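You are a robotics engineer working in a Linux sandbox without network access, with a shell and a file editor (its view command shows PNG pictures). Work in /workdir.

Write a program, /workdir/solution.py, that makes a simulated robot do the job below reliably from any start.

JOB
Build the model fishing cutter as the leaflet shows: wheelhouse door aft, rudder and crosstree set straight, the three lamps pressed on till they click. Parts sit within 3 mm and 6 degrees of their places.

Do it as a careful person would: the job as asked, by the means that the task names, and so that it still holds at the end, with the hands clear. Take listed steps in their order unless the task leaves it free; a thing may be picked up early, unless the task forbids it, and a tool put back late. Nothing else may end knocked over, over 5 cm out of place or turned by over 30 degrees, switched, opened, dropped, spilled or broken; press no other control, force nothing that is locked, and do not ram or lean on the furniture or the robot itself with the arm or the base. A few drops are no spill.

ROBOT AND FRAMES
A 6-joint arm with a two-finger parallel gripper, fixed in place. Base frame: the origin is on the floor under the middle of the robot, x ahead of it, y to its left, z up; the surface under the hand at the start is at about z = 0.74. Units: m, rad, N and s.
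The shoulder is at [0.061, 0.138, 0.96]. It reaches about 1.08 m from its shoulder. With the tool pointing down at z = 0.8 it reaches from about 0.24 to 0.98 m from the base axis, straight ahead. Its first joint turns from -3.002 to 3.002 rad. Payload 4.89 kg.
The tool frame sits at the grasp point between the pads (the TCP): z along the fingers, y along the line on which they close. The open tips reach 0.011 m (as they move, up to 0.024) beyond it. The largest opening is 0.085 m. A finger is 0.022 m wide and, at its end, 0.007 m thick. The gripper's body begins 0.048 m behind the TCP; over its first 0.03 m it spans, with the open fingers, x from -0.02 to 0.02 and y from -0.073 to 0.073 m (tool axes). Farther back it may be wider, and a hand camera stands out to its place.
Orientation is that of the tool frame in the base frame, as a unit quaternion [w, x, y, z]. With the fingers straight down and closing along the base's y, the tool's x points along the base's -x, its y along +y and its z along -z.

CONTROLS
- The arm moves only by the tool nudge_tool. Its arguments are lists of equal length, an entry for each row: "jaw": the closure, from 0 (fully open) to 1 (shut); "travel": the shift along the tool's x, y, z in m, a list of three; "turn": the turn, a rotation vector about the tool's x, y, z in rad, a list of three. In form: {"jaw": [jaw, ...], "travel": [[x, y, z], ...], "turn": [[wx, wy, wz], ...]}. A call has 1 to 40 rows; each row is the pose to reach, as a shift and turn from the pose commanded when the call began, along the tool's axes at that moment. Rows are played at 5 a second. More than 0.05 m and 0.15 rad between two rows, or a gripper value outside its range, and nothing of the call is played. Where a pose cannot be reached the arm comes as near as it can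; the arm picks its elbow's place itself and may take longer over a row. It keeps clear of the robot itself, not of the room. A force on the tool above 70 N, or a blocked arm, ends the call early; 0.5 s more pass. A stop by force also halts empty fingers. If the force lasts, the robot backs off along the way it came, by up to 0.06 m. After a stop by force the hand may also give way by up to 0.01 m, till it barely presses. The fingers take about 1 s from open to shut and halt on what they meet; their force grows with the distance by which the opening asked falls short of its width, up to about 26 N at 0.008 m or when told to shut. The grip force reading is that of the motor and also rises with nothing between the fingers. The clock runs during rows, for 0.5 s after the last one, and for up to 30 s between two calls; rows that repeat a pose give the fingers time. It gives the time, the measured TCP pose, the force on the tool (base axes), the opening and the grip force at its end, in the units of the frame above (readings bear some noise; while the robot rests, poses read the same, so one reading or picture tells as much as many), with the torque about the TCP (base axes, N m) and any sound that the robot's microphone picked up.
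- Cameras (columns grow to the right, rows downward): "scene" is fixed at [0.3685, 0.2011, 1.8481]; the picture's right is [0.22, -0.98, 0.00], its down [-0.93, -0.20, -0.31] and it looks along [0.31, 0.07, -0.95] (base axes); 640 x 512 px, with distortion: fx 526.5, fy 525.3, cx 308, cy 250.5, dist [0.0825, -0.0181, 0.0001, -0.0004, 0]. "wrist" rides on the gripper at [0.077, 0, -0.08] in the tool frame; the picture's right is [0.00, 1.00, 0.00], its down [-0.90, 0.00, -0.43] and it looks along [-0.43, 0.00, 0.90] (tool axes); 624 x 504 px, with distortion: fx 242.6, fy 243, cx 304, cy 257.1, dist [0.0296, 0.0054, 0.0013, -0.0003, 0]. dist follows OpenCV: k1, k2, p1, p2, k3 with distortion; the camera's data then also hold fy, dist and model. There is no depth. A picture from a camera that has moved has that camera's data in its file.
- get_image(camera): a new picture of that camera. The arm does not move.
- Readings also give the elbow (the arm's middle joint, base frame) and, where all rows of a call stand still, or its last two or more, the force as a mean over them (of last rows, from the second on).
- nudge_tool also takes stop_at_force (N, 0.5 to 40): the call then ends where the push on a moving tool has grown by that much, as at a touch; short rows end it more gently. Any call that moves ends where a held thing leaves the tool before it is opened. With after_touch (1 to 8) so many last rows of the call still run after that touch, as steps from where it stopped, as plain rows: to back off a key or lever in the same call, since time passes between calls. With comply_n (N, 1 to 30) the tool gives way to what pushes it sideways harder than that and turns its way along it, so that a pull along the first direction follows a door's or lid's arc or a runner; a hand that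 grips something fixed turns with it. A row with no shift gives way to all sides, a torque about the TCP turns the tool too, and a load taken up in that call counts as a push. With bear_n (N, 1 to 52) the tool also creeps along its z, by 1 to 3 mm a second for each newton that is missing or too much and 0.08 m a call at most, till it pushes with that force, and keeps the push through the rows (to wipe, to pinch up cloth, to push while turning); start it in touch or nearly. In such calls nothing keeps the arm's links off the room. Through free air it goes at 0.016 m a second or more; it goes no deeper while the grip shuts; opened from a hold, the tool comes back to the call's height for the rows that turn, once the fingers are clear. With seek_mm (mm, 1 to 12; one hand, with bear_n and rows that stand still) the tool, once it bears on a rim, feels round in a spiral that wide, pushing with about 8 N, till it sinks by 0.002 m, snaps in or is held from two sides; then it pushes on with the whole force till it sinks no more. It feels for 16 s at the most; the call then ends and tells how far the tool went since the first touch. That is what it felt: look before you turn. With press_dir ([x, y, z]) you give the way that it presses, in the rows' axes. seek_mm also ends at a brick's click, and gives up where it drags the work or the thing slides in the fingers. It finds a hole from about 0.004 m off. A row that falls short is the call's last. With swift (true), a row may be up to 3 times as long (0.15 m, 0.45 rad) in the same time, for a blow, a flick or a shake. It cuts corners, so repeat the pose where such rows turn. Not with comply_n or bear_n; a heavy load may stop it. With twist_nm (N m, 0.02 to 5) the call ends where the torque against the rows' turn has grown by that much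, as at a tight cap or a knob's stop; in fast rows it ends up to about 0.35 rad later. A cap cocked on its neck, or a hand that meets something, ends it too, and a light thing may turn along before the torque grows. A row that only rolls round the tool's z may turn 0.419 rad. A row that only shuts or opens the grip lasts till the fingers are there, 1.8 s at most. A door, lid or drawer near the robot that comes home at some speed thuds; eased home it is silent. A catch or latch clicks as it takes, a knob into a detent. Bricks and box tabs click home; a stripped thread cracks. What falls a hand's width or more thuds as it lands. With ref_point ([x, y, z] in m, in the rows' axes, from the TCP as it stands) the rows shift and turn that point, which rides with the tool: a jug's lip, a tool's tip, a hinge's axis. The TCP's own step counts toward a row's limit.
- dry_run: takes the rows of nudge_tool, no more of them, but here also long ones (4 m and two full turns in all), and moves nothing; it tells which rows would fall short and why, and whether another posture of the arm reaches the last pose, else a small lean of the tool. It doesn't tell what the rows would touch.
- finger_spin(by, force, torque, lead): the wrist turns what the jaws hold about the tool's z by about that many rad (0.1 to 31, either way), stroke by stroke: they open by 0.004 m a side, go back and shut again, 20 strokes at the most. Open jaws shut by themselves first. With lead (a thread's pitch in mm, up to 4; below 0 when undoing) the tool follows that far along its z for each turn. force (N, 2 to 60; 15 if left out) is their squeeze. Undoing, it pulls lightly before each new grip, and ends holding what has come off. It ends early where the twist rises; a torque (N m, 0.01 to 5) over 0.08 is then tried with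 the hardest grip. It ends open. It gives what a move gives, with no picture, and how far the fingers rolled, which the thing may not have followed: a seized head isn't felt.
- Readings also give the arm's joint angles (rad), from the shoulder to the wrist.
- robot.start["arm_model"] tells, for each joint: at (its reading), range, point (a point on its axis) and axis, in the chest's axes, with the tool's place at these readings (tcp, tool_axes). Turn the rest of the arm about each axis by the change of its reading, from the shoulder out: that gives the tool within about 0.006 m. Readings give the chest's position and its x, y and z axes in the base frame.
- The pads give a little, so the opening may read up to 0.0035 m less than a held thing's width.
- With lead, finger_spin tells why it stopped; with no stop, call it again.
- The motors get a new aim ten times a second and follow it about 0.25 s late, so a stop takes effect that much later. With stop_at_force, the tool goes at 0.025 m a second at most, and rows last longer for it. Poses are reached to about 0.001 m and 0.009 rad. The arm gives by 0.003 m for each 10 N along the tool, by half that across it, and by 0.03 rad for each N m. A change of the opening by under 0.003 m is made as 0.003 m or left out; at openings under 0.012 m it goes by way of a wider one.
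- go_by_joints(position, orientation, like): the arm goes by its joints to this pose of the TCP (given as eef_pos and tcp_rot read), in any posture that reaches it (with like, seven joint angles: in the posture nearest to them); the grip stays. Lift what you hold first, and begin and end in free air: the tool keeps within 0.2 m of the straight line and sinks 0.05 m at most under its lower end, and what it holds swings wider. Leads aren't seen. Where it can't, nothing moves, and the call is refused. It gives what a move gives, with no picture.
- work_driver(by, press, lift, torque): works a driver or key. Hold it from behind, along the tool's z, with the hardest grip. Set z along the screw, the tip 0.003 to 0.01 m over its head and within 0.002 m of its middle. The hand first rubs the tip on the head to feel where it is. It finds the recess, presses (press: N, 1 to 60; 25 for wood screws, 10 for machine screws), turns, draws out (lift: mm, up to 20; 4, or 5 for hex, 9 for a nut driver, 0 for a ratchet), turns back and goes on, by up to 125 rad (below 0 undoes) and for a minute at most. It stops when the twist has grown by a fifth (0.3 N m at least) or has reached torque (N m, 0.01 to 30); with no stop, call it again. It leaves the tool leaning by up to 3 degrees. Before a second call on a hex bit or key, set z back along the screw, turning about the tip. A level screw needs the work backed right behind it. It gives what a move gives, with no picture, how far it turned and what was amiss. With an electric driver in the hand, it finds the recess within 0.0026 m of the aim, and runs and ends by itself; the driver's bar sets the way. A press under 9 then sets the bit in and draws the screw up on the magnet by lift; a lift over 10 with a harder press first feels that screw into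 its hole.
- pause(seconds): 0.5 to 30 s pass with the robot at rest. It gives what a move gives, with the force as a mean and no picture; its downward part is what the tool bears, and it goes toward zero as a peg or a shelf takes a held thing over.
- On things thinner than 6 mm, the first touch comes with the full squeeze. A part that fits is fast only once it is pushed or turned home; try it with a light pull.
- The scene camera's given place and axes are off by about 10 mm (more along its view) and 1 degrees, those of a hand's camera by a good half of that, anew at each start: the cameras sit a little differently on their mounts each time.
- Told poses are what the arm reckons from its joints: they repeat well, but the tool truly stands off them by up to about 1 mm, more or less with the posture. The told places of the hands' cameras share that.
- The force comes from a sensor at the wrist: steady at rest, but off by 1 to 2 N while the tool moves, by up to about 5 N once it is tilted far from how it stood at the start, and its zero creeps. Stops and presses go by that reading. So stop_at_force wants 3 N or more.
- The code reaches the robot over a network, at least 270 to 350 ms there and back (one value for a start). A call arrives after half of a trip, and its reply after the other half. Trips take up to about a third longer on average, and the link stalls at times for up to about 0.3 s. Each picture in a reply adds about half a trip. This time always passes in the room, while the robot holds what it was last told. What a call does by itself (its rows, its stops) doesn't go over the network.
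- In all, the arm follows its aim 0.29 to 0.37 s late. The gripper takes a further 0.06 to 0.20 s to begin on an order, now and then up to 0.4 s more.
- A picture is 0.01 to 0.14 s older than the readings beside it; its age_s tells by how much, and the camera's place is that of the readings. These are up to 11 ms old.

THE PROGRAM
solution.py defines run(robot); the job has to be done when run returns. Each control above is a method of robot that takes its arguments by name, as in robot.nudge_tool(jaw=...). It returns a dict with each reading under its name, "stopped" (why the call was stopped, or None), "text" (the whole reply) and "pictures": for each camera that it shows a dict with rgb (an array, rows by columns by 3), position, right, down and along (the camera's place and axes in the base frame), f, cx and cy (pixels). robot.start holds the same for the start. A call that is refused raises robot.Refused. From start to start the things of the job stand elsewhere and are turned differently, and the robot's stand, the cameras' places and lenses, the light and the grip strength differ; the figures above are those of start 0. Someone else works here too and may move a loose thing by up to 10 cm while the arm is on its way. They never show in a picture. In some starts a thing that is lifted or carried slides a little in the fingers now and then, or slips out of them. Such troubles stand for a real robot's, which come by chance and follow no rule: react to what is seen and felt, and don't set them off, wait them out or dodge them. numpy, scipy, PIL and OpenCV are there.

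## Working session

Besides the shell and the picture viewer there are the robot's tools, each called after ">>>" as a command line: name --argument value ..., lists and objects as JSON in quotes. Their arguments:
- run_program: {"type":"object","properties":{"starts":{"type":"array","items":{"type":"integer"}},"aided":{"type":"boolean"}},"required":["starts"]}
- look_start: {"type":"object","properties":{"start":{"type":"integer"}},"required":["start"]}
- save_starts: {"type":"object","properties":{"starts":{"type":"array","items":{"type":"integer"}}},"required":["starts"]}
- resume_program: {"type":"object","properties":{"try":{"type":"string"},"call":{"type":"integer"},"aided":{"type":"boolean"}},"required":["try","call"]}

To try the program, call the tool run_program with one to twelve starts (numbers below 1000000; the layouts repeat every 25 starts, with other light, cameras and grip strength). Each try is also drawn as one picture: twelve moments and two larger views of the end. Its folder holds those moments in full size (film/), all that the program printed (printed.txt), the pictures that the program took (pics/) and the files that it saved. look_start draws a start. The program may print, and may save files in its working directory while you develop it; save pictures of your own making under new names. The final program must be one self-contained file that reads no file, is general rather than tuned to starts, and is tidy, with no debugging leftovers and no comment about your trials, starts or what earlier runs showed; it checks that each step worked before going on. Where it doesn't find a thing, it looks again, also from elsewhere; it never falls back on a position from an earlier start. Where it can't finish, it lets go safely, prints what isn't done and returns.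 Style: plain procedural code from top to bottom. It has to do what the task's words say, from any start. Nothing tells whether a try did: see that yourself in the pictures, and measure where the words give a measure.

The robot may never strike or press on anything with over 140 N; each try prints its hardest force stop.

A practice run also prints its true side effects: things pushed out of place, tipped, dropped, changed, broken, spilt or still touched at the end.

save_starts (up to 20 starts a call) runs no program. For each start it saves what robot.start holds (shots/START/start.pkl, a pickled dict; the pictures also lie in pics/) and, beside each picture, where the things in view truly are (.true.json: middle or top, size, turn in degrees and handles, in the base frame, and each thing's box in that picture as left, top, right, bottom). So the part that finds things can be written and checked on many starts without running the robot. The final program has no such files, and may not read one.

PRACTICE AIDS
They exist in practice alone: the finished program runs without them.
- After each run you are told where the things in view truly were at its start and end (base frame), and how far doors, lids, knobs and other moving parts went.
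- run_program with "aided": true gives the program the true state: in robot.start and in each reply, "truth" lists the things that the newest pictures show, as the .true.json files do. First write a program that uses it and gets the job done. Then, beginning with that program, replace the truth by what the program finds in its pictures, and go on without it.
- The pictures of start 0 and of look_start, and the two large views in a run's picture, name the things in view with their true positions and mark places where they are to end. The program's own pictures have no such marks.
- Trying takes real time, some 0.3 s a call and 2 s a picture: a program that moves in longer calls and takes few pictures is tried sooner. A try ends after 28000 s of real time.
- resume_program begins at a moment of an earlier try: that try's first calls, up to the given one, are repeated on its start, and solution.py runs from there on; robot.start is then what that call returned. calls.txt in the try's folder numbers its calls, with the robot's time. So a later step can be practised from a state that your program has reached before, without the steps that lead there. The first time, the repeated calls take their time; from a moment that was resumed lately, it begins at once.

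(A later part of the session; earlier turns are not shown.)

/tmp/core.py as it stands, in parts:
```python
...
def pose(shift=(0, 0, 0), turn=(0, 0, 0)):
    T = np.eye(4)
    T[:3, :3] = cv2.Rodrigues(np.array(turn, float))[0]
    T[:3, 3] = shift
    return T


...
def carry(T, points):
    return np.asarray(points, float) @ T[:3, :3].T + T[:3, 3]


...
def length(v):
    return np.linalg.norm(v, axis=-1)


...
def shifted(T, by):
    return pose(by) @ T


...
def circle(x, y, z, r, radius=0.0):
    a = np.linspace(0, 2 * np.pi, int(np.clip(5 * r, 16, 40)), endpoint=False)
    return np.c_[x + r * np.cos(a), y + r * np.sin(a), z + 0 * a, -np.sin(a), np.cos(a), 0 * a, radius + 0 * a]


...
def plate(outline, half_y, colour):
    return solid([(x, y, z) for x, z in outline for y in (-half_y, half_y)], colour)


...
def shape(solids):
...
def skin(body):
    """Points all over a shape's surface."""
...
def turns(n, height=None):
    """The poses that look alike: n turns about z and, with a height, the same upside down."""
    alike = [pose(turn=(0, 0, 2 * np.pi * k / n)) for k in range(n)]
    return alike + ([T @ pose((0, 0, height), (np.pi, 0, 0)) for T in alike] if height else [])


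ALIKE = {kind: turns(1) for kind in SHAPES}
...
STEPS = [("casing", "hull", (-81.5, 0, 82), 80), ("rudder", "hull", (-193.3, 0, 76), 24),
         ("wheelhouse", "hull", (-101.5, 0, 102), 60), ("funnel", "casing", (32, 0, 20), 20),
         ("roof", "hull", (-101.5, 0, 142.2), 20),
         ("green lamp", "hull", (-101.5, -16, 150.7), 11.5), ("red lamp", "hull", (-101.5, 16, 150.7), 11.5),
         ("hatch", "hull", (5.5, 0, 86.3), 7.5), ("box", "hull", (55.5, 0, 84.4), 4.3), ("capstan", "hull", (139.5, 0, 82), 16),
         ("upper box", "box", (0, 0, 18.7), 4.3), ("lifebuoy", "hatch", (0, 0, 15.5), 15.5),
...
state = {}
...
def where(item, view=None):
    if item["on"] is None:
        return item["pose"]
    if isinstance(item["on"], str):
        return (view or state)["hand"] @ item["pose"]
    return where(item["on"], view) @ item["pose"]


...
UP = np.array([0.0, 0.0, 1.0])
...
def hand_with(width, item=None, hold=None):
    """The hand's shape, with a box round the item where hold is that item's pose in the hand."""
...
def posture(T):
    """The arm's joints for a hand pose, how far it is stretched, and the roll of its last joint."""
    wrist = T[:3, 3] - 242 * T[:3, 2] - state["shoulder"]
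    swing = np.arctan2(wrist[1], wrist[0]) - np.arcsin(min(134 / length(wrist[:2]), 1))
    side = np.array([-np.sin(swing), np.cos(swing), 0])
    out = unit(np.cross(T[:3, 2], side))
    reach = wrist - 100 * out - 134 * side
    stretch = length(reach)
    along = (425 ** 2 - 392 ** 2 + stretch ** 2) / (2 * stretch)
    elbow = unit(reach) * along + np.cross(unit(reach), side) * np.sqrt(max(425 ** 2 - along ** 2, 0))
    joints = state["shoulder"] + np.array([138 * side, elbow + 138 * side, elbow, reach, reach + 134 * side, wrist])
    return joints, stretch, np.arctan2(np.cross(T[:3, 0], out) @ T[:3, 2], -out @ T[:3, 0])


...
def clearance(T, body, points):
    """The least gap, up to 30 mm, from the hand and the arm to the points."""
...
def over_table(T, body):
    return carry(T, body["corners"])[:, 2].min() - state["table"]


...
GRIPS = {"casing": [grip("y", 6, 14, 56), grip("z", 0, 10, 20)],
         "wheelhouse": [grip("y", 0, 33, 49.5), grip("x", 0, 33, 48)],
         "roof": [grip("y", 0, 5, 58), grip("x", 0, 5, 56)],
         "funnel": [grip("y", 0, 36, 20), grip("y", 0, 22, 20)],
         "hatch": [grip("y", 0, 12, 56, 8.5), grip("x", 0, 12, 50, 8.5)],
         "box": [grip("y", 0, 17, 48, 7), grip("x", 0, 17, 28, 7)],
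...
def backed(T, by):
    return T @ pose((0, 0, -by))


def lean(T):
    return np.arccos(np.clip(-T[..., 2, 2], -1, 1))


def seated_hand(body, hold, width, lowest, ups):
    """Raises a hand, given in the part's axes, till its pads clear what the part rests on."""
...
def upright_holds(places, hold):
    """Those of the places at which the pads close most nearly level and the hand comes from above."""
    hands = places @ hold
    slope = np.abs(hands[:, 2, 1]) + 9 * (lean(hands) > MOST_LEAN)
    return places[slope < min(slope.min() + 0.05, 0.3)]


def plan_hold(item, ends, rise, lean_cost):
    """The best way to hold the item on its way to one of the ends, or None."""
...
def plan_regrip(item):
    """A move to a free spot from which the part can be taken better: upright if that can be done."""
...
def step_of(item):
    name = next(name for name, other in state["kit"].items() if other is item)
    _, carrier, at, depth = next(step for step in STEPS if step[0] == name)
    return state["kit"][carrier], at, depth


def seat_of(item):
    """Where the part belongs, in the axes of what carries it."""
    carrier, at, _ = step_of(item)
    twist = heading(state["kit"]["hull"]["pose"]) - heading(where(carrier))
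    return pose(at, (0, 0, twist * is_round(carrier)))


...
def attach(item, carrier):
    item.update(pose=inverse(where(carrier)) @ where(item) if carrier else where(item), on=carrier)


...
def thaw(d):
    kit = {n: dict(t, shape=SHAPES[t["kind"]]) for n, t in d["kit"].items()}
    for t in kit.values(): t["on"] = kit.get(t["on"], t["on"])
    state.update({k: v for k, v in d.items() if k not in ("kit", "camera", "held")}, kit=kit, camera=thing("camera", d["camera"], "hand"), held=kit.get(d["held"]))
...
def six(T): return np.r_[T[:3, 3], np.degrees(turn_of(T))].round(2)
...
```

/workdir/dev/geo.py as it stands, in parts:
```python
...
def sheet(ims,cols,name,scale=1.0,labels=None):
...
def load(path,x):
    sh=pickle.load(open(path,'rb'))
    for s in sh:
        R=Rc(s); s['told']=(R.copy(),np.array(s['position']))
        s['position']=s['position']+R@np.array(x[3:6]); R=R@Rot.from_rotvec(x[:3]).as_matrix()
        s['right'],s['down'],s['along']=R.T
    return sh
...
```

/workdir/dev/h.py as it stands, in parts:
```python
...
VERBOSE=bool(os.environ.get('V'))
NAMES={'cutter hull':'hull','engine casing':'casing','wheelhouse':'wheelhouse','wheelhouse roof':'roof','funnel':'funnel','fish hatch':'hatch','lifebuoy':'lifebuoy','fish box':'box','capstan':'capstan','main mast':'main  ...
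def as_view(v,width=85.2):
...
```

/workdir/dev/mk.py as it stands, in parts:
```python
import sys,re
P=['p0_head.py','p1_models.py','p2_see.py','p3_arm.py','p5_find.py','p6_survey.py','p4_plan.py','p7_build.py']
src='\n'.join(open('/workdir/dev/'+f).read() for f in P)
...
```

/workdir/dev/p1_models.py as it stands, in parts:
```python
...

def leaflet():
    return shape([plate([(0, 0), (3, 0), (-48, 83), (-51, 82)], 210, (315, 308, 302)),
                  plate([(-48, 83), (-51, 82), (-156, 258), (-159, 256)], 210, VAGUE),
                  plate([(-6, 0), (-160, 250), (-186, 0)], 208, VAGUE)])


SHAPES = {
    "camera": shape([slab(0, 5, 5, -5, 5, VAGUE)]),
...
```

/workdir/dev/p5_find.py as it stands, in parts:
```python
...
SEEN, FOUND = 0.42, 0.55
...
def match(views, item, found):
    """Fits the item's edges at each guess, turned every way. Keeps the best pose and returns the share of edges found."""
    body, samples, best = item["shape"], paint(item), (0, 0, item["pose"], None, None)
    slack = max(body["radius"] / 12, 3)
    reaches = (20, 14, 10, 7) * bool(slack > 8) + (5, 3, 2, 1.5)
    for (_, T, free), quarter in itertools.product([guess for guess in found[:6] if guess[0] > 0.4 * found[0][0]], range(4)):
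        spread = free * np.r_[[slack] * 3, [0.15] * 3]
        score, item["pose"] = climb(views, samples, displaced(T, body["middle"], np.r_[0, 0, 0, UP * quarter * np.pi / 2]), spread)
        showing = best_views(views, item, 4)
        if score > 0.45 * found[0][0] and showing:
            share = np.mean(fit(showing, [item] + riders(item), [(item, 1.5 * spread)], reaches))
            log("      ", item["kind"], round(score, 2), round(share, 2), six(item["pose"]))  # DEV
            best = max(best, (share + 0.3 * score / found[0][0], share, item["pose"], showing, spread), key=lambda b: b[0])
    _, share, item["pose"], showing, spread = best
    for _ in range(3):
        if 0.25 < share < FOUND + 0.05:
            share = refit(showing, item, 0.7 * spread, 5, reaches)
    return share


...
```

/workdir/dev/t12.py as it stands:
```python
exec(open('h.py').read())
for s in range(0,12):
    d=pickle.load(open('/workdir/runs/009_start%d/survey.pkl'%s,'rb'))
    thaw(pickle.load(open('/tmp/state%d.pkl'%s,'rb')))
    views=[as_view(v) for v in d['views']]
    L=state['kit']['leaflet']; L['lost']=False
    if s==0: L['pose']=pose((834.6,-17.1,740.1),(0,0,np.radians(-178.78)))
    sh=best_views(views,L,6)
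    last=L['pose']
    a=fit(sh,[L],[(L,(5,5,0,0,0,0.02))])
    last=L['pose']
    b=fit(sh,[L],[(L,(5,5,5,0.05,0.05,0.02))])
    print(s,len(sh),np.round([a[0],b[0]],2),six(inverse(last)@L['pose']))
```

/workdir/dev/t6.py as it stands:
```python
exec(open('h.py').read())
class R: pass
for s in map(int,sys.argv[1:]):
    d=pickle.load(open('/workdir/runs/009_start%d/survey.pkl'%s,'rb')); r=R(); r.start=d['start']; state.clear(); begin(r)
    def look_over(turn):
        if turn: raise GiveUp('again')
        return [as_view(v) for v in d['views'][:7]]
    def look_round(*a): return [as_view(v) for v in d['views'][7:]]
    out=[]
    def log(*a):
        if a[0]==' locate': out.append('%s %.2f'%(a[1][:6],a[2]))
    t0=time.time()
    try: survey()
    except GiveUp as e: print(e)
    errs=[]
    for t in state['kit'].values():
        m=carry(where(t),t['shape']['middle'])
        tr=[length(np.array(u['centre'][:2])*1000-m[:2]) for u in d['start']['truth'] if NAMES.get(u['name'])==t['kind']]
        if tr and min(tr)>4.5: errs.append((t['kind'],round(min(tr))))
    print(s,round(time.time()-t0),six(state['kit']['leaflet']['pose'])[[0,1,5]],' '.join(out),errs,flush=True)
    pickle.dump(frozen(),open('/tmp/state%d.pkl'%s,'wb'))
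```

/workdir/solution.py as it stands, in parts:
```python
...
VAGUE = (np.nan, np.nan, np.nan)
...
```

```bash
cd /workdir/dev; python - <<'EOF'
s=open('p1_models.py').read()
old=s[s.index('def leaflet('):s.index('SHAPES = {')]
new='''def leaflet():
    return shape([plate([(1, 2.5), (3.5, 3.2), (-45, 87.3), (-48, 86.3)], 210, (315, 308, 302)),
                  plate([(-45, 87.3), (-48, 86.3), (-148, 265), (-153, 262)], 210, VAGUE),
                  plate([(-4, 0), (-154, 255), (-186, 0)], 208, VAGUE)])


'''
s=s.replace(old,new); open('p1_models.py','w').write(s)
s=open('p5_find.py').read()
s=s.replace("        if 0.25 < share < FOUND + 0.05:","        if slack > 8 and 0 < share < FOUND + 0.1:")
open('p5_find.py','w').write(s)
EOF
python t12.py; (python t6.py 0 2 > /tmp/a.txt 2>&1 &) ; python t6.py 5 6; cat /tmp/a.txt
```

```text
0 6 [0.95 0.95] [-0.15  0.25  1.18  0.31 -0.01  0.11]
1 4 [0.96 0.96] [-0.94  0.61 -1.67  0.09  0.7   0.02]
2 5 [0.98 0.98] [-0.55  0.14 -0.68  0.12  0.68 -0.  ]
3 3 [0.88 0.98] [-0.1  -0.51 -0.07  0.48  0.35 -0.08]
4 4 [0.97 0.97] [-0.75 -0.08 -0.97 -0.12  0.67  0.12]
5 6 [0.99 0.98] [-0.16  0.07 -0.17  0.1   0.14  0.  ]
6 6 [0.94 0.97] [-0.23  0.05  0.43  0.15  0.25  0.09]
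7 6 [0.92 0.95] [-0.28  0.46 -0.41  0.14  0.18  0.04]
8 5 [0.96 0.98] [-0.7   1.1  -0.63  0.28  0.21  0.07]
9 3 [0.96 0.97] [-0.56  0.42 -1.16  0.19  0.43 -0.03]
10 6 [0.95 0.99] [-0.55  0.13 -0.34  0.21  0.56  0.03]
11 5 [0.99 0.98] [-0.33  0.23 -0.86  0.17  0.45  0.02]
5 87 [ 430.43 -969.55  136.42] leafle 0.99 rack 0.83 casing 0.97 roof 0.99 hatch 0.85 wheelh 0.92 crosst 0.89 box 0.98 box 0.95 funnel 0.95 lifebu 0.90 capsta 0.82 green  0.61 red la 0.74 yellow 0.82 []
6 77 [ 396.9  -969.25  137.62] leafle 0.93 rack 0.81 casing 0.96 roof 0.99 hatch 0.71 wheelh 0.85 crosst 0.85 box 0.92 box 0.91 funnel 0.96 lifebu 0.92 capsta 0.82 green  0.63 red la 0.76 yellow 0.80 []
0 74 [ 837.49  -17.09 -178.82] leafle 0.94 rack 0.73 casing 0.92 roof 0.96 hatch 0.77 wheelh 0.80 crosst 0.85 box 0.89 box 0.92 funnel 0.93 lifebu 0.82 capsta 0.80 green  0.73 red la 0.76 yellow 0.70 []
2 79 [  302.93 -1044.03   132.75] leafle 0.98 rack 0.78 casing 0.89 roof 0.93 hatch 0.80 wheelh 0.88 crosst 0.94 box 0.91 box 0.85 funnel 0.98 lifebu 0.78 capsta 0.75 green  0.69 red la 0.76 yellow 0.81 []
```

```bash
cd /workdir/dev; cat > t13.py <<'EOF'
exec(open('h.py').read())
for s in map(int,sys.argv[1:]):
    thaw(pickle.load(open('/tmp/state%d.pkl'%s,'rb')))
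    out=[]; t0=time.time()
    for name,*_ in STEPS:
        item=state['kit'][name]; carrier,_,depth=step_of(item); txt=name[:8]
        for k in range(3):
            plan=plan_hold(item,[where(carrier)@seat_of(item)],depth,12)
            direct=plan is not None; plan=plan or plan_regrip(item)
            if plan is None: txt+=' NONE'; break
            txt+=' %s%d/%d(%.1f)'%('' if direct else 'R',*np.degrees([lean(where(item)@plan['hand']),lean(plan['end']@plan['hand'])]).round(),plan['cost'])
            if direct: break
            item.update(pose=plan['end'],on=None)
        item.update(pose=plan['end'] if plan and direct else where(carrier)@seat_of(item),on=None); attach(item,carrier)
        out.append(txt)
    print(s,round(time.time()-t0),' | '.join(out),flush=True)
EOF
(python t13.py 0 1 2 3 4 5 > /tmp/a.txt 2>&1 &); python t13.py 6 7 8 9 10 11; sleep 5; cat /tmp/a.txt
```

```text
6 7 casing 30/30(6.0) | rudder 3/0(2.6) | wheelhou 0/0(0.3) | funnel 0/0(0.1) | roof 15/15(1.7) | green la R0/0(0.6) 30/60(14.8) | red lamp R15/15(1.0) 45/45(10.1) | hatch 0/0(1.9) | box R0/0(1.3) 0/0(1.2) | capstan 15/15(2.5) | upper bo 30/30(5.3) | lifebuoy 0/0(1.4) | mizzen m 1/0(0.5) | main mas 0/0(0.0) | flag 3/0(0.7) | crosstre 0/0(0.4) | yellow l 60/30(7.8)
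7 6 casing 15/15(3.0) | rudder 3/0(2.8) | wheelhou 0/0(0.3) | funnel 0/0(0.1) | roof 0/0(0.6) | green la 60/30(7.6) | red lamp 60/30(7.3) | hatch 15/15(2.7) | box 0/0(1.1) | capstan 0/0(0.0) | upper bo 0/0(1.0) | lifebuoy 0/0(1.7) | mizzen m 1/0(0.7) | main mas 0/0(0.1) | flag 3/0(0.8) | crosstre 15/15(1.4) | yellow l R0/0(0.2) R0/0(0.0) 30/60(14.2)
8 6 casing R15/15(0.9) 0/0(1.2) | rudder 3/0(2.4) | wheelhou 0/0(0.6) | funnel 0/0(0.1) | roof 0/0(0.5) | green la 60/30(7.1) | red lamp 60/30(7.0) | hatch 0/0(1.8) | box R15/15(1.2) 0/0(1.2) | capstan 0/0(0.1) | upper bo 0/0(1.0) | lifebuoy 0/0(1.4) | mizzen m 1/0(0.3) | main mas 0/0(0.0) | flag 3/0(0.5) | crosstre 0/0(0.6) | yellow l 60/30(7.5)
9 6 casing 0/0(1.0) | rudder 3/0(2.7) | wheelhou NONE | funnel 0/0(0.1) | roof 15/15(1.6) | green la R0/0(0.1) 30/60(14.5) | red lamp 60/30(7.2) | hatch 15/15(2.7) | box 0/0(0.9) | capstan 0/0(0.8) | upper bo 0/0(0.9) | lifebuoy 0/0(1.4) | mizzen m 1/0(0.7) | main mas 0/0(0.0) | flag 3/0(0.8) | crosstre 15/15(2.0) | yellow l 45/45(9.7)
10 5 casing NONE | rudder 3/0(2.8) | wheelhou 15/15(6.3) | funnel 0/0(0.1) | roof 15/15(1.5) | green la NONE | red lamp 60/30(7.2) | hatch 0/0(2.0) | box 0/0(1.1) | capstan 0/0(0.0) | upper bo 0/0(1.0) | lifebuoy 0/0(1.4) | mizzen m 1/0(0.7) | main mas 15/15(1.0) | flag 3/0(0.9) | crosstre 0/0(0.4) | yellow l 60/30(7.1)
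11 8 casing 0/0(1.1) | rudder 3/0(2.7) | wheelhou 0/0(0.3) | funnel 0/0(0.1) | roof 0/0(0.7) | green la R0/0(0.2) R0/0(0.0) R0/0(0.0) | red lamp 45/45(10.5) | hatch 0/0(2.0) | box 0/0(0.9) | capstan 0/0(0.0) | upper bo 0/0(0.9) | lifebuoy 0/0(2.2) | mizzen m 1/0(0.6) | main mas 0/0(0.0) | flag 3/0(0.7) | crosstre 0/0(0.4) | yellow l R0/0(0.0) 30/60(14.2)
0 7 casing 0/0(1.3) | rudder R3/0(1.1) R0/0(0.0) R0/0(0.0) | wheelhou 15/15(2.1) | funnel 0/0(0.0) | roof 15/15(1.4) | green la 30/60(14.6) | red lamp R15/15(0.4) R0/0(0.0) R0/0(0.0) | hatch 0/0(1.8) | box 0/0(0.7) | capstan 0/0(0.0) | upper bo 0/0(0.7) | lifebuoy 0/0(1.4) | mizzen m 14/15(1.4) | main mas 0/0(0.9) | flag 12/15(2.3) | crosstre 0/0(0.4) | yellow l 60/30(6.8)
1 6 casing NONE | rudder 3/0(2.7) | wheelhou 0/0(0.6) | funnel 0/0(0.5) | roof 30/30(4.7) | green la 30/60(15.7) | red lamp 60/30(7.9) | hatch 0/0(2.1) | box 0/0(1.0) | capstan 0/0(0.1) | upper bo 0/0(0.9) | lifebuoy 0/0(1.4) | mizzen m 1/0(0.7) | main mas 0/0(0.0) | flag 3/0(0.8) | crosstre 45/45(10.9) | yellow l 45/45(9.5)
2 7 casing 0/0(1.2) | rudder 3/0(2.8) | wheelhou 0/0(0.9) | funnel 0/0(0.0) | roof 0/0(0.3) | green la 30/60(14.7) | red lamp 60/30(9.3) | hatch R30/30(2.0) 0/0(2.0) | box R0/0(0.2) 0/0(1.1) | capstan 15/15(1.0) | upper bo 15/15(1.9) | lifebuoy 0/0(1.4) | mizzen m 1/0(0.6) | main mas 15/15(1.0) | flag 3/0(0.8) | crosstre 0/0(0.9) | yellow l 45/45(9.5)
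3 6 casing 0/0(1.1) | rudder 3/0(2.7) | wheelhou 0/0(0.5) | funnel 0/0(0.1) | roof 0/0(0.9) | green la 45/45(9.8) | red lamp 45/45(10.5) | hatch 0/0(1.9) | box 15/15(1.3) | capstan 0/0(0.2) | upper bo 15/15(2.1) | lifebuoy 0/0(1.4) | mizzen m 1/0(0.7) | main mas 0/0(0.0) | flag 3/0(0.9) | crosstre 0/0(0.6) | yellow l 60/30(7.0)
4 6 casing 0/0(1.4) | rudder 3/0(2.6) | wheelhou 0/0(0.7) | funnel 0/0(0.1) | roof 0/0(0.8) | green la 45/45(10.1) | red lamp R15/15(0.6) R0/0(0.0) R0/0(0.0) | hatch 0/0(2.0) | box 0/0(1.2) | capstan 0/0(0.1) | upper bo 0/0(1.0) | lifebuoy 0/0(1.5) | mizzen m 1/0(0.5) | main mas 0/0(0.0) | flag 3/0(0.7) | crosstre 0/0(0.6) | yellow l 60/30(6.9)
5 5 casing 0/0(1.8) | rudder 3/0(2.6) | wheelhou 0/0(0.3) | funnel 0/0(0.1) | roof 0/0(0.4) | green la NONE | red lamp 60/30(7.1) | hatch 0/0(3.2) | box 0/0(1.1) | capstan 0/0(0.0) | upper bo 0/0(0.9) | lifebuoy 0/0(1.4) | mizzen m 1/0(0.5) | main mas 0/0(0.0) | flag 3/0(0.7) | crosstre 0/0(0.3) | yellow l 60/30(6.8)
```

```bash
cd /workdir/dev; cat > t14.py <<'EOF'
exec(open('h.py').read())
def topdown(s,mark,k=0.9):
    thaw(pickle.load(open('/tmp/state%d.pkl'%s,'rb')))
    im=np.full((700,800,3),255,np.uint8); 
    c=state['corners'].mean(0)
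    def P(p): return ((np.asarray(p)[...,:2]-c)[...,::-1]*(-0.55,-0.55)+(400,330)).astype(np.int32)
    cv2.polylines(im,[P(state['corners'])],True,(0,120,0))
    for r in (926,): cv2.circle(im,tuple(map(int,P(state['shoulder']))),int((r-60)*0.55),(200,200,200))
    for n,t in state['kit'].items():
        for so in t['shape']['solids']:
            h=cv2.convexHull(P(carry(where(t),so['corners'])))
            cv2.polylines(im,[h],True,(255,0,0) if n in mark else (90,90,90))
        cv2.putText(im,n,tuple(map(int,P(where(t)[:3,3])+(10,0))),0,0.35,(0,0,255))
        if n in mark: print(s,n,six(where(t)),round(length((where(t)[:3,3]-state['shoulder'])[:2])))
    cv2.putText(im,str(s),(10,30),0,1,(0,0,0))
    return im
sheet([topdown(9,['wheelhouse']),topdown(10,['casing','green lamp']),topdown(1,['casing']),topdown(5,['green lamp'])],2,'a.png')
EOF
python t14.py
```

```text
9 wheelhouse [ 393.24 -853.4   739.88    0.      0.    -70.98] 916
10 casing [ 243.83 -986.35  739.99    0.      0.    -15.37] 1003
10 green lamp [ 738.27 -614.82  747.04   90.87  -17.66  -40.58] 916
1 casing [ 688.83 -798.38  740.8    -0.     -0.   -136.45] 1016
5 green lamp [ 788.93 -632.31  747.09   90.7   -19.89  -42.69] 965
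```

View /workdir/v/a.png

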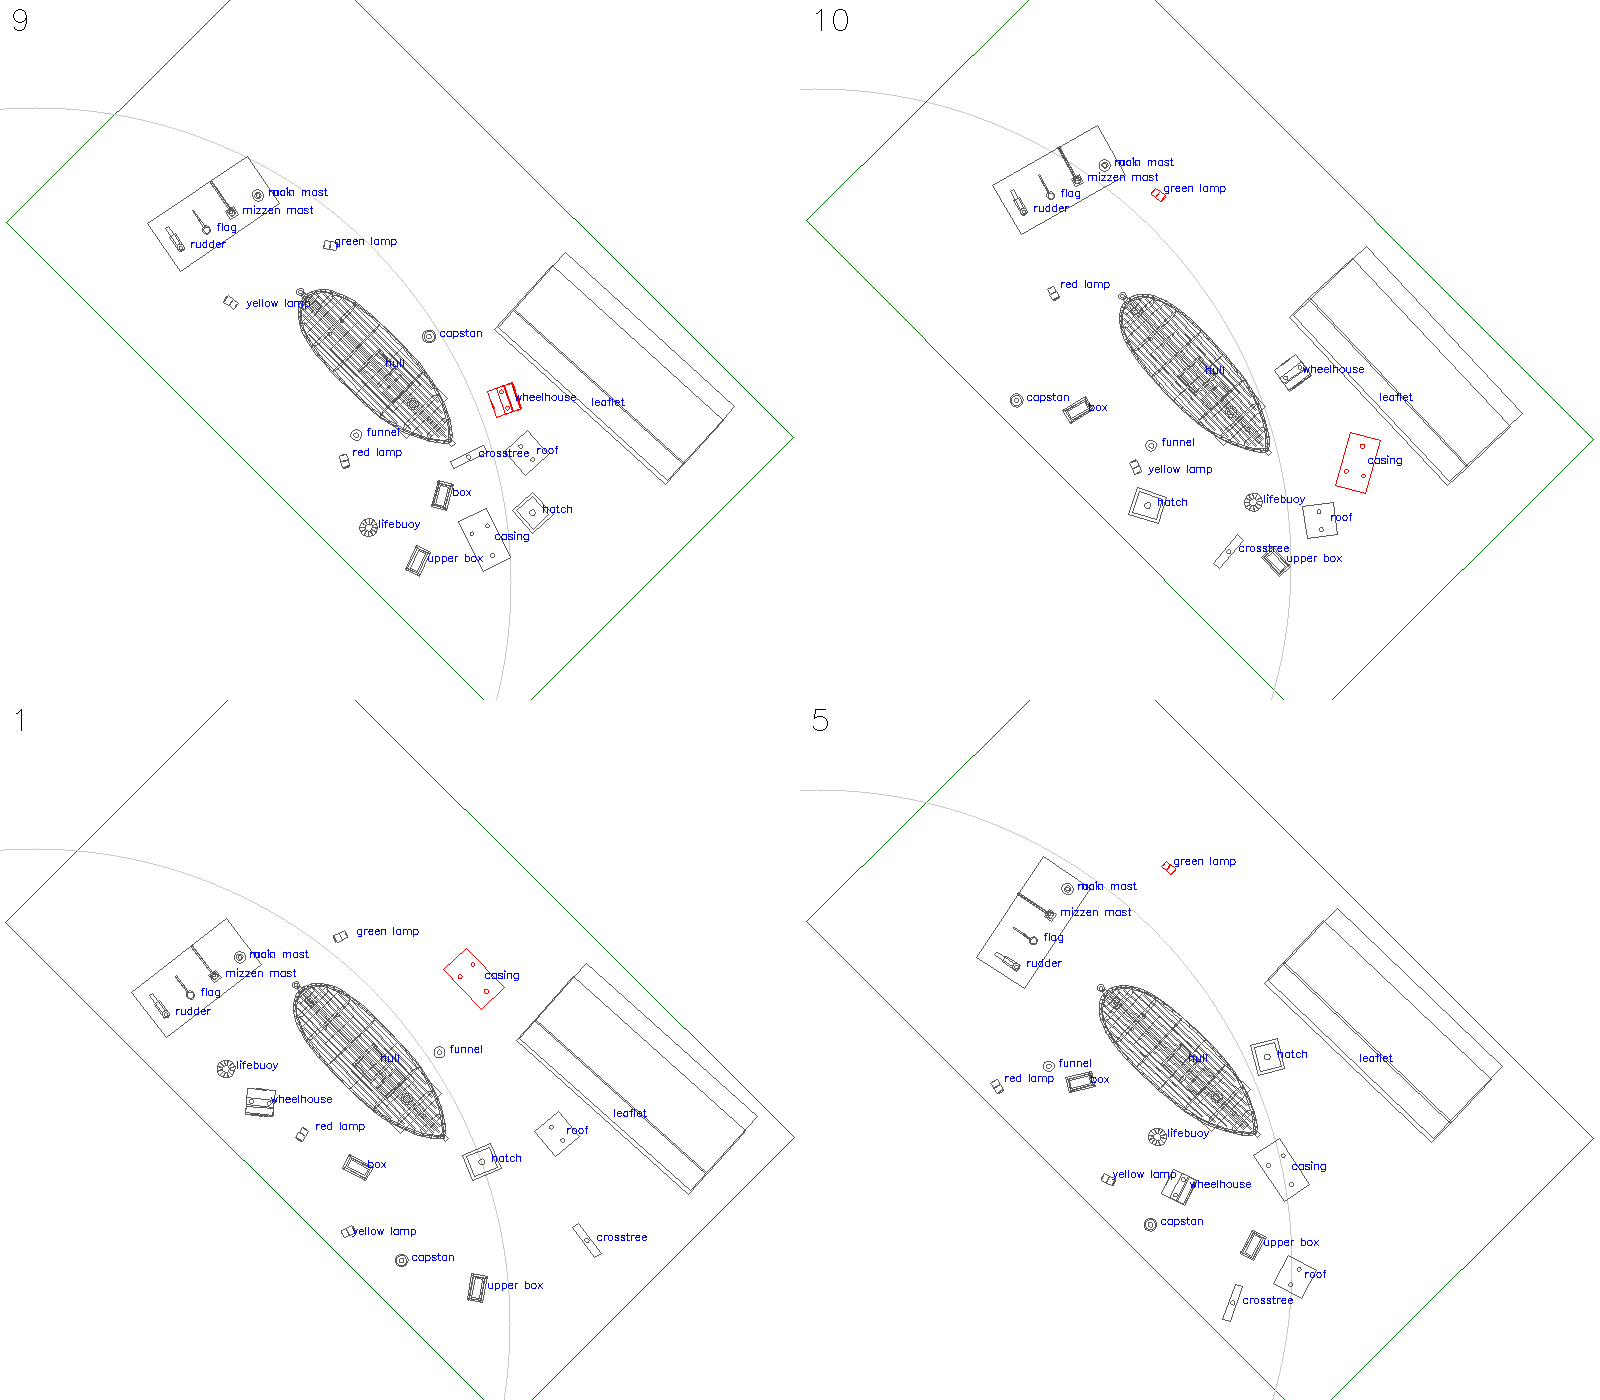

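```bash
cd /workdir/dev; cat > t15.py <<'EOF'
exec(open('h.py').read())
def why(s,name):
    thaw(pickle.load(open('/tmp/state%d.pkl'%s,'rb')))
    item=state['kit'][name]; kind=item['kind']; alike=np.array(ALIKE[kind]); firsts=where(item)@alike
    pts={n:carry(where(t),skin(t['shape'])) for n,t in state['kit'].items() if t is not item}
    print('==',s,name)
    for (rank,choice),pitch,side in itertools.product(enumerate(GRIPS[kind]),np.radians(range(-165,181,15)),turns(1+len(alike)%2)):
        hold,width=choice["frame"]@side@pose(turn=(0,pitch,0))@pose(turn=(np.pi,0,0)),choice["width"]
        starts=upright_holds(firsts,hold)
        if not len(starts): continue
        hand=seated_hand(item['shape'],hold,width,choice['lowest'],[starts[0][2,:3]])
        if hand is None: print(rank,round(np.degrees(pitch)),'no seat'); continue
        for P in starts:
            T=P@hand; way=[T,backed(T,50),shifted(T,UP*35)]
            st=max(posture(W)[1] for W in way); 
            if st>815: continue
            op=hand_with(min(width+15,85.2)); g=min((min(clearance(W,op,p) for W in way),n) for n,p in pts.items())
            print(rank,round(np.degrees(pitch)),'lean',round(np.degrees(lean(T))),'stretch',round(st),'roll',round(posture(T)[2],2),'table',round(over_table(T,hand_with(width)),1),round(g[0],1),g[1])
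why(9,'wheelhouse'); why(10,'casing'); why(10,'green lamp'); why(1,'casing'); why(5,'green lamp')
EOF
python t15.py
```

```text
== 9 wheelhouse
0 -60 lean 60 stretch 651 roll 3.07 table 18.5 -40.3 funnel
0 -45 lean 45 stretch 659 roll 3.05 table 18.2 -13.0 hull
0 -30 lean 30 stretch 692 roll 3.03 table 18.9 15.8 hull
0 -15 lean 15 stretch 746 roll 3.03 table 20.6 27.6 roof
0 0 lean 0 stretch 815 roll 3.04 table 23.1 27.6 roof
0 0 lean 0 stretch 815 roll -0.11 table 23.1 14.3 hull
0 15 lean 15 stretch 746 roll -0.11 table 20.6 -8.8 hull
0 30 lean 30 stretch 692 roll -0.11 table 18.9 -22.8 hull
0 45 lean 45 stretch 659 roll -0.09 table 18.2 -21.4 hull
0 60 lean 60 stretch 651 roll -0.07 table -13.0 -40.3 funnel
1 -15 lean 15 stretch 814 roll 1.39 table 20.5 30.0 box
1 0 lean 0 stretch 815 roll 1.46 table 23.0 30.0 box
1 0 lean 0 stretch 815 roll -1.68 table 23.0 30.0 box
1 15 lean 15 stretch 814 roll -1.75 table 20.5 30.0 box
== 10 casing
== 10 green lamp
0 -135 lean 45 stretch 809 roll -1.65 table 1.0 -30.3 main mast
0 -120 lean 30 stretch 805 roll -1.71 table 1.0 -8.8 main mast
0 -105 lean 15 stretch 807 roll -1.76 table 1.0 30.0 box
0 -90 lean 0 stretch 813 roll -1.83 table 1.0 30.0 box
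0 90 lean 0 stretch 813 roll 1.31 table 1.0 11.9 main mast
0 105 lean 15 stretch 807 roll 1.38 table 1.0 -13.9 main mast
0 120 lean 30 stretch 805 roll 1.43 table 1.0 -16.1 main mast
0 135 lean 45 stretch 809 roll 1.49 table 1.0 -30.3 main mast
== 1 casing
== 5 green lamp
```

```bash
cd /workdir/dev; python - <<'EOF'
import pickle
d=pickle.load(open('/workdir/shots/0/start.pkl','rb'))
print(d.keys())
for j in d['arm_model']['joints'] if 'joints' in d['arm_model'] else [d['arm_model']]: print(j)
EOF
grep -n -i -E "dry|short|stretch" ../runs/00[2-7]*/printed.txt | cut -c1-260 | head -40
```

```text
dict_keys(['stopped', 'text', 'time', 'eef_pos', 'tcp_rot', 'ft_force', 'torque', 'width', 'gripper_force', 'joint angles', 'elbow', 'chest position', 'chest axes', 'pictures', 'arm_model'])
{'at': [-0.00593, -0.15725, 0.0, 1.84237, 1.68442, 1.57132, -0.00541], 'range': [[-2.96706, 2.96706], [-1.65806, 1.95477], [0.0, 0.0], [0.03491, 2.86234], [-1.15192, 4.76475], [-2.96706, 2.96706], [-3.05433, 3.05433]], 'point': [[0.06, 0.0, 0.0], [0.0608, 0.138, 0.0], [0.0608, 0.138, 0.0], [-0.0065, 0.0074, 0.4198], [0.3829, 0.0051, 0.375], [0.3836, 0.1321, 0.375], [0.4836, 0.1315, 0.275]], 'axis': [[0.0, 0.0, 1.0], [0.0059, 1.0, 0.0], [0.0, 0.0, 0.0], [0.0059, 1.0, 0.0], [-0.0059, -1.0, 0.0], [-1.0, 0.0059, 0.0007], [-0.0007, -0.0005, -1.0]], 'slides': [False, False, False, False, False, False, False], 'tcp': [0.4835, 0.1314, 0.1329], 'tool_axes': [[-1.0, 0.0004, 0.0007], [0.0004, 1.0, -0.0005], [-0.0007, -0.0005, -1.0]]}
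../runs/006_start11/printed.txt:112:{'stopped': None, 'text': "would fall short: row 1 (row 1: the arm would meet the robot's body; short by 0.7 m and 0.0 rad; another posture of the arm reaches the last pose)", 'would fall short': "row 1 (row 1: the arm would
```

```bash
cd /workdir; for r in 004_start11 005_start11 006_start11 007_start11; do echo == $r; cut -c1-220 runs/$r/printed.txt | head -130 | grep -v "^$" | tail -45; done | head -150
```

```text
== 004_start11
(np.float64(0.5358759058772997), np.float64(0.18887654717640598)) [0.19, -0.068, 0.0, 1.712, 1.644, 1.571, 0.19]
skip 5.585053606381854 0.15
skip 5.585053606381854 0.08
[0.6858 0.068  0.928 ]
[ 0.6858 -0.032   0.928 ]
[ 0.6858 -0.132   0.928 ]
[ 0.6858 -0.212   0.928 ]
[ 0.6858 -0.282   0.928 ]
[0.713  0.0799 0.9135]
[0.7054 0.0771 0.9135]
[ 0.713  -0.2939  0.9135]
[ 0.7054 -0.2911  0.9135]
skip capstan 180
skip red 140
skip (0.5, 0.18, 0.79) 200
== 005_start11
pause 8.7 [720.  400.1 860.2] [0.0, -0.001, 1.0, 0.0] [-0.3, -0.2, -0.4] 0.0852 0.2 None
time: 8.7
eef_pos: [0.72, 0.4001, 0.8602]
tcp_rot: [0.0, -0.001, 1.0, 0.0]
ft_force: [-0.3, -0.2, -0.4]
mean force: [0.05, -0.31, -0.29]
torque: [0.04, -0.06, -0.01]
width: 0.0852
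gripper_force: 0.2
joint angles: [0.37, 0.789, 0.0, 1.196, 1.983, 1.571, 0.37]
elbow: [0.338, 0.1161, 1.2601]
chest position: [-0.0, -0.0, 0.9599]
chest axes: [[1.0, 0.0, 0.0], [0.0, 1.0, 0.0], [0.0, 0.0, 1.0]]
zero 10.0 [720.  400.1 860.2] [0.0, -0.001, 1.0, 0.0] [0.0, -0.3, -0.3] 0.0852 0.1 None
zero 11.3 [720.  400.  860.2] [0.0, -0.001, 1.0, 0.0] [0.1, -0.3, -0.2] 0.0852 0.1 None
zero 12.7 [720.  400.1 860.2] [0.0, -0.001, 1.0, 0.0] [-0.1, -0.3, -0.1] 0.0852 0.0 None
x 0.0003 14.1 [720.  400.1 860.2] [0.0, -0.001, 1.0, 0.0] [-0.1, -0.3, -0.5] 0.0852 0.0 None
x 0.0003 15.4 [720.  400.1 860.2] [0.0, -0.001, 1.0, 0.0] [0.0, -0.4, -0.4] 0.0852 0.0 None
x 0.0003 16.8 [720.  400.  860.2] [0.0, -0.001, 1.0, 0.0] [0.0, -0.4, -0.4] 0.0852 0.1 None
x -0.0003 18.1 [720.  400.1 860.2] [0.0, -0.001, 1.0, 0.0] [-0.1, -0.4, -0.3] 0.0852 0.0 None
x -0.0003 19.6 [720.  400.1 860.2] [0.0, -0.001, 1.0, 0.0] [-0.2, -0.2, -0.4] 0.0852 0.1 None
x 0.001 20.9 [719.1 400.  860.1] [0.0, -0.001, 1.0, 0.0] [0.5, 0.2, 0.0] 0.0852 0.0 None
x -0.001 22.2 [719.9 399.9 860. ] [0.0, 0.0, 1.0, 0.0] [-0.1, 0.1, 0.0] 0.0852 0.0 None
y1 0.0003 23.4 [719.9 400.  860. ] [0.0, -0.001, 1.0, 0.0] [0.0, 0.4, 0.0] 0.0852 0.1 None
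y1 0.0003 24.6 [719.9 400.  860. ] [0.0, -0.001, 1.0, 0.0] [0.1, 0.4, -0.1] 0.0852 0.1 None
y1 -0.0003 25.7 [719.9 400.  860. ] [0.0, -0.001, 1.0, 0.0] [-0.1, -0.1, 0.2] 0.0852 0.0 None
y1 -0.0003 26.9 [719.9 400.  860. ] [0.0, -0.001, 1.0, 0.0] [0.1, 0.0, 0.0] 0.0852 0.0 None
big 0.03 28.1 [690.  399.9 859.5] [0.001, 0.0, 1.0, 0.0] [0.3, -0.4, 0.8] 0.0852 0.2 None
  zero 29.2 [690.3 399.9 859.5] [0.0, 0.0, 1.0, 0.0] [0.3, -0.8, 0.7] 0.0852 0.2 None
big -0.03 30.4 [720.4 400.3 859.4] [-0.002, -0.001, 1.0, -0.001] [-0.2, -0.2, -0.7] 0.0852 0.1 None
  zero 31.6 [720.3 400.1 859.9] [0.0, 0.0, 1.0, 0.0] [-0.3, -0.3, -0.6] 0.0852 0.1 None
big 0.03 33.1 [690.2 400.  860.3] [0.0, -0.001, 1.0, 0.0] [1.0, -0.4, -0.1] 0.0852 0.1 None
  zero 34.2 [690.1 399.9 860. ] [0.0, 0.0, 1.0, 0.0] [0.9, -0.3, -0.1] 0.0852 0.1 None
big -0.03 35.4 [720.2 400.2 859.8] [-0.002, -0.001, 1.0, 0.0] [-0.2, 0.0, -0.2] 0.0852 0.1 None
  zero 36.6 [720.1 400.3 859.9] [0.0, -0.001, 1.0, 0.0] [-0.2, -0.1, -0.2] 0.0852 0.1 None
jaw 0 37.7 [720.  400.3 859.9] [0.0, -0.001, 1.0, 0.0] [-0.4, -0.1, -0.3] 0.0852 0.0 None
Traceback (most recent call last):
  File "solution.py", line 93, in run
    show('jaw %g'%j,nud([0,0,0],n=1,jaw=j)); s=shot('jaw'); s['width']=S['r']['width']; print('   cam-eef',1000*(s['position']-S['R']@CAM-S['p']))
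                                                                       ~~~~~~^^^^^^^^^
KeyError: 'width'
== 006_start11
above 80.5 [719.9 400.9 771.7] [-0.002, 0.001, 1.0, -0.001] [0.2, -0.4, 0.4] 0.0423 0.0 None
touch 82.8 [720.2 400.8 761.3] [-0.002, 0.001, 1.0, -0.001] [0.6, -0.6, 1.3] 0.0423 0.0 stopped in row 7: the force on the tool changed by as much as was asked; the commanded pose now lies on the row's line, as far along
time: 82.8
eef_pos: [0.7202, 0.4008, 0.7613]
tcp_rot: [-0.002, 0.001, 1.0, -0.001]
ft_force: [0.6, -0.6, 1.3]
torque: [0.09, 0.07, -0.01]
width: 0.0423
gripper_force: 0.0
joint angles: [0.372, 0.909, 0.0, 1.25, 2.155, 1.571, 0.372]
elbow: [0.3699, 0.128, 1.2209]
joints allow a turn about the tool's z of: [2.618, -3.316]
chest position: [-0.0, -0.0, 0.9599]
chest axes: [[1.0, 0.0, 0.0], [0.0, 1.0, 0.0], [0.0, 0.0, 1.0]]
stopped in row 7: the force on the tool changed by as much as was asked; the commanded pose now lies on the row's line, as far along as the tool got
pause 84.2 [720.2 400.8 761.3] [-0.002, 0.001, 1.0, -0.001] [0.6, -0.6, 1.0] 0.0423 0.0 None
down 85.5 [720.2 400.8 761.3] [-0.001, 0.001, 1.0, 0.0] [0.3, -0.7, 3.3] 0.0423 0.3 None
down 86.9 [720.2 400.8 761.3] [-0.001, 0.001, 1.0, 0.0] [0.4, -0.5, 3.5] 0.0423 0.1 None
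down 88.3 [720.2 400.8 761.3] [-0.001, 0.001, 1.0, 0.0] [-0.2, -1.0, 5.5] 0.0423 0.0 None
up 89.7 [720.2 400.8 761.3] [-0.001, 0.001, 1.0, 0.0] [0.2, -0.7, 3.5] 0.0423 0.0 None
up 91.0 [720.2 400.8 761.3] [-0.002, 0.001, 1.0, -0.001] [0.7, -0.3, 1.3] 0.0423 0.4 None
up 92.4 [720.3 400.7 762.4] [-0.002, 0.001, 1.0, -0.001] [0.2, -0.5, 0.8] 0.0423 0.0 None
above 97.2 [719.6 400.1 756.6] [-0.003, 0.001, 1.0, 0.003] [0.0, -0.8, 0.4] 0.0852 0.1 None
touch 101.8 [720.1 400.4 750. ] [-0.002, 0.001, 1.0, 0.001] [0.3, -0.7, 0.1] 0.0852 0.0 stopped in row 19: the force on the tool changed by as much as was asked; the commanded pose now lies on the row's line, as far alon
time: 101.8
eef_pos: [0.7201, 0.4004, 0.75]
tcp_rot: [-0.002, 0.001, 1.0, 0.001]
ft_force: [0.3, -0.7, 0.1]
torque: [0.06, -0.01, 0.0]
width: 0.0852
gripper_force: 0.0
joint angles: [0.37, 0.923, 0.0, 1.255, 2.176, 1.569, 0.372]
elbow: [0.3738, 0.129, 1.2159]
joints allow a turn about the tool's z of: [2.618, -3.316]
chest position: [-0.0, -0.0, 0.9599]
chest axes: [[1.0, 0.0, 0.0], [0.0, 1.0, 0.0], [0.0, 0.0, 1.0]]
stopped in row 19: the force on the tool changed by as much as was asked; the commanded pose now lies on the row's line, as far along as the tool got
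pause 103.3 [720.2 400.4 750.1] [-0.002, 0.001, 1.0, 0.002] [0.1, -0.7, 0.0] 0.0852 0.0 None
down 104.7 [720.2 400.5 749.9] [-0.002, 0.001, 1.0, 0.0] [0.2, 0.0, 1.9] 0.0852 0.3 None
down 106.0 [720.2 400.5 749.8] [-0.002, 0.001, 1.0, 0.0] [0.3, 0.1, 2.1] 0.0852 0.1 None
down 107.4 [720.1 400.5 749.8] [-0.001, 0.001, 1.0, 0.0] [-0.4, -0.2, 4.3] 0.0852 1.4 None
up 108.8 [720.1 400.5 749.8] [-0.002, 0.001, 1.0, 0.0] [0.2, -0.2, 2.7] 0.0852 0.8 None
up 110.1 [720.1 400.4 750. ] [-0.002, 0.001, 1.0, 0.001] [0.4, -0.6, 0.5] 0.0852 0.2 None
up 111.5 [720.  400.4 750.9] [-0.002, 0.001, 1.0, 0.002] [0.9, -0.6, 0.0] 0.0852 0.1 None
{'stopped': None, 'text': "would fall short: row 1 (row 1: the arm would meet the robot's body; short by 0.7 m and 0.0 rad; another posture of the arm reaches the last pose)", 'would fall short': "row 1 (row 1: the arm w
== 007_start11
```

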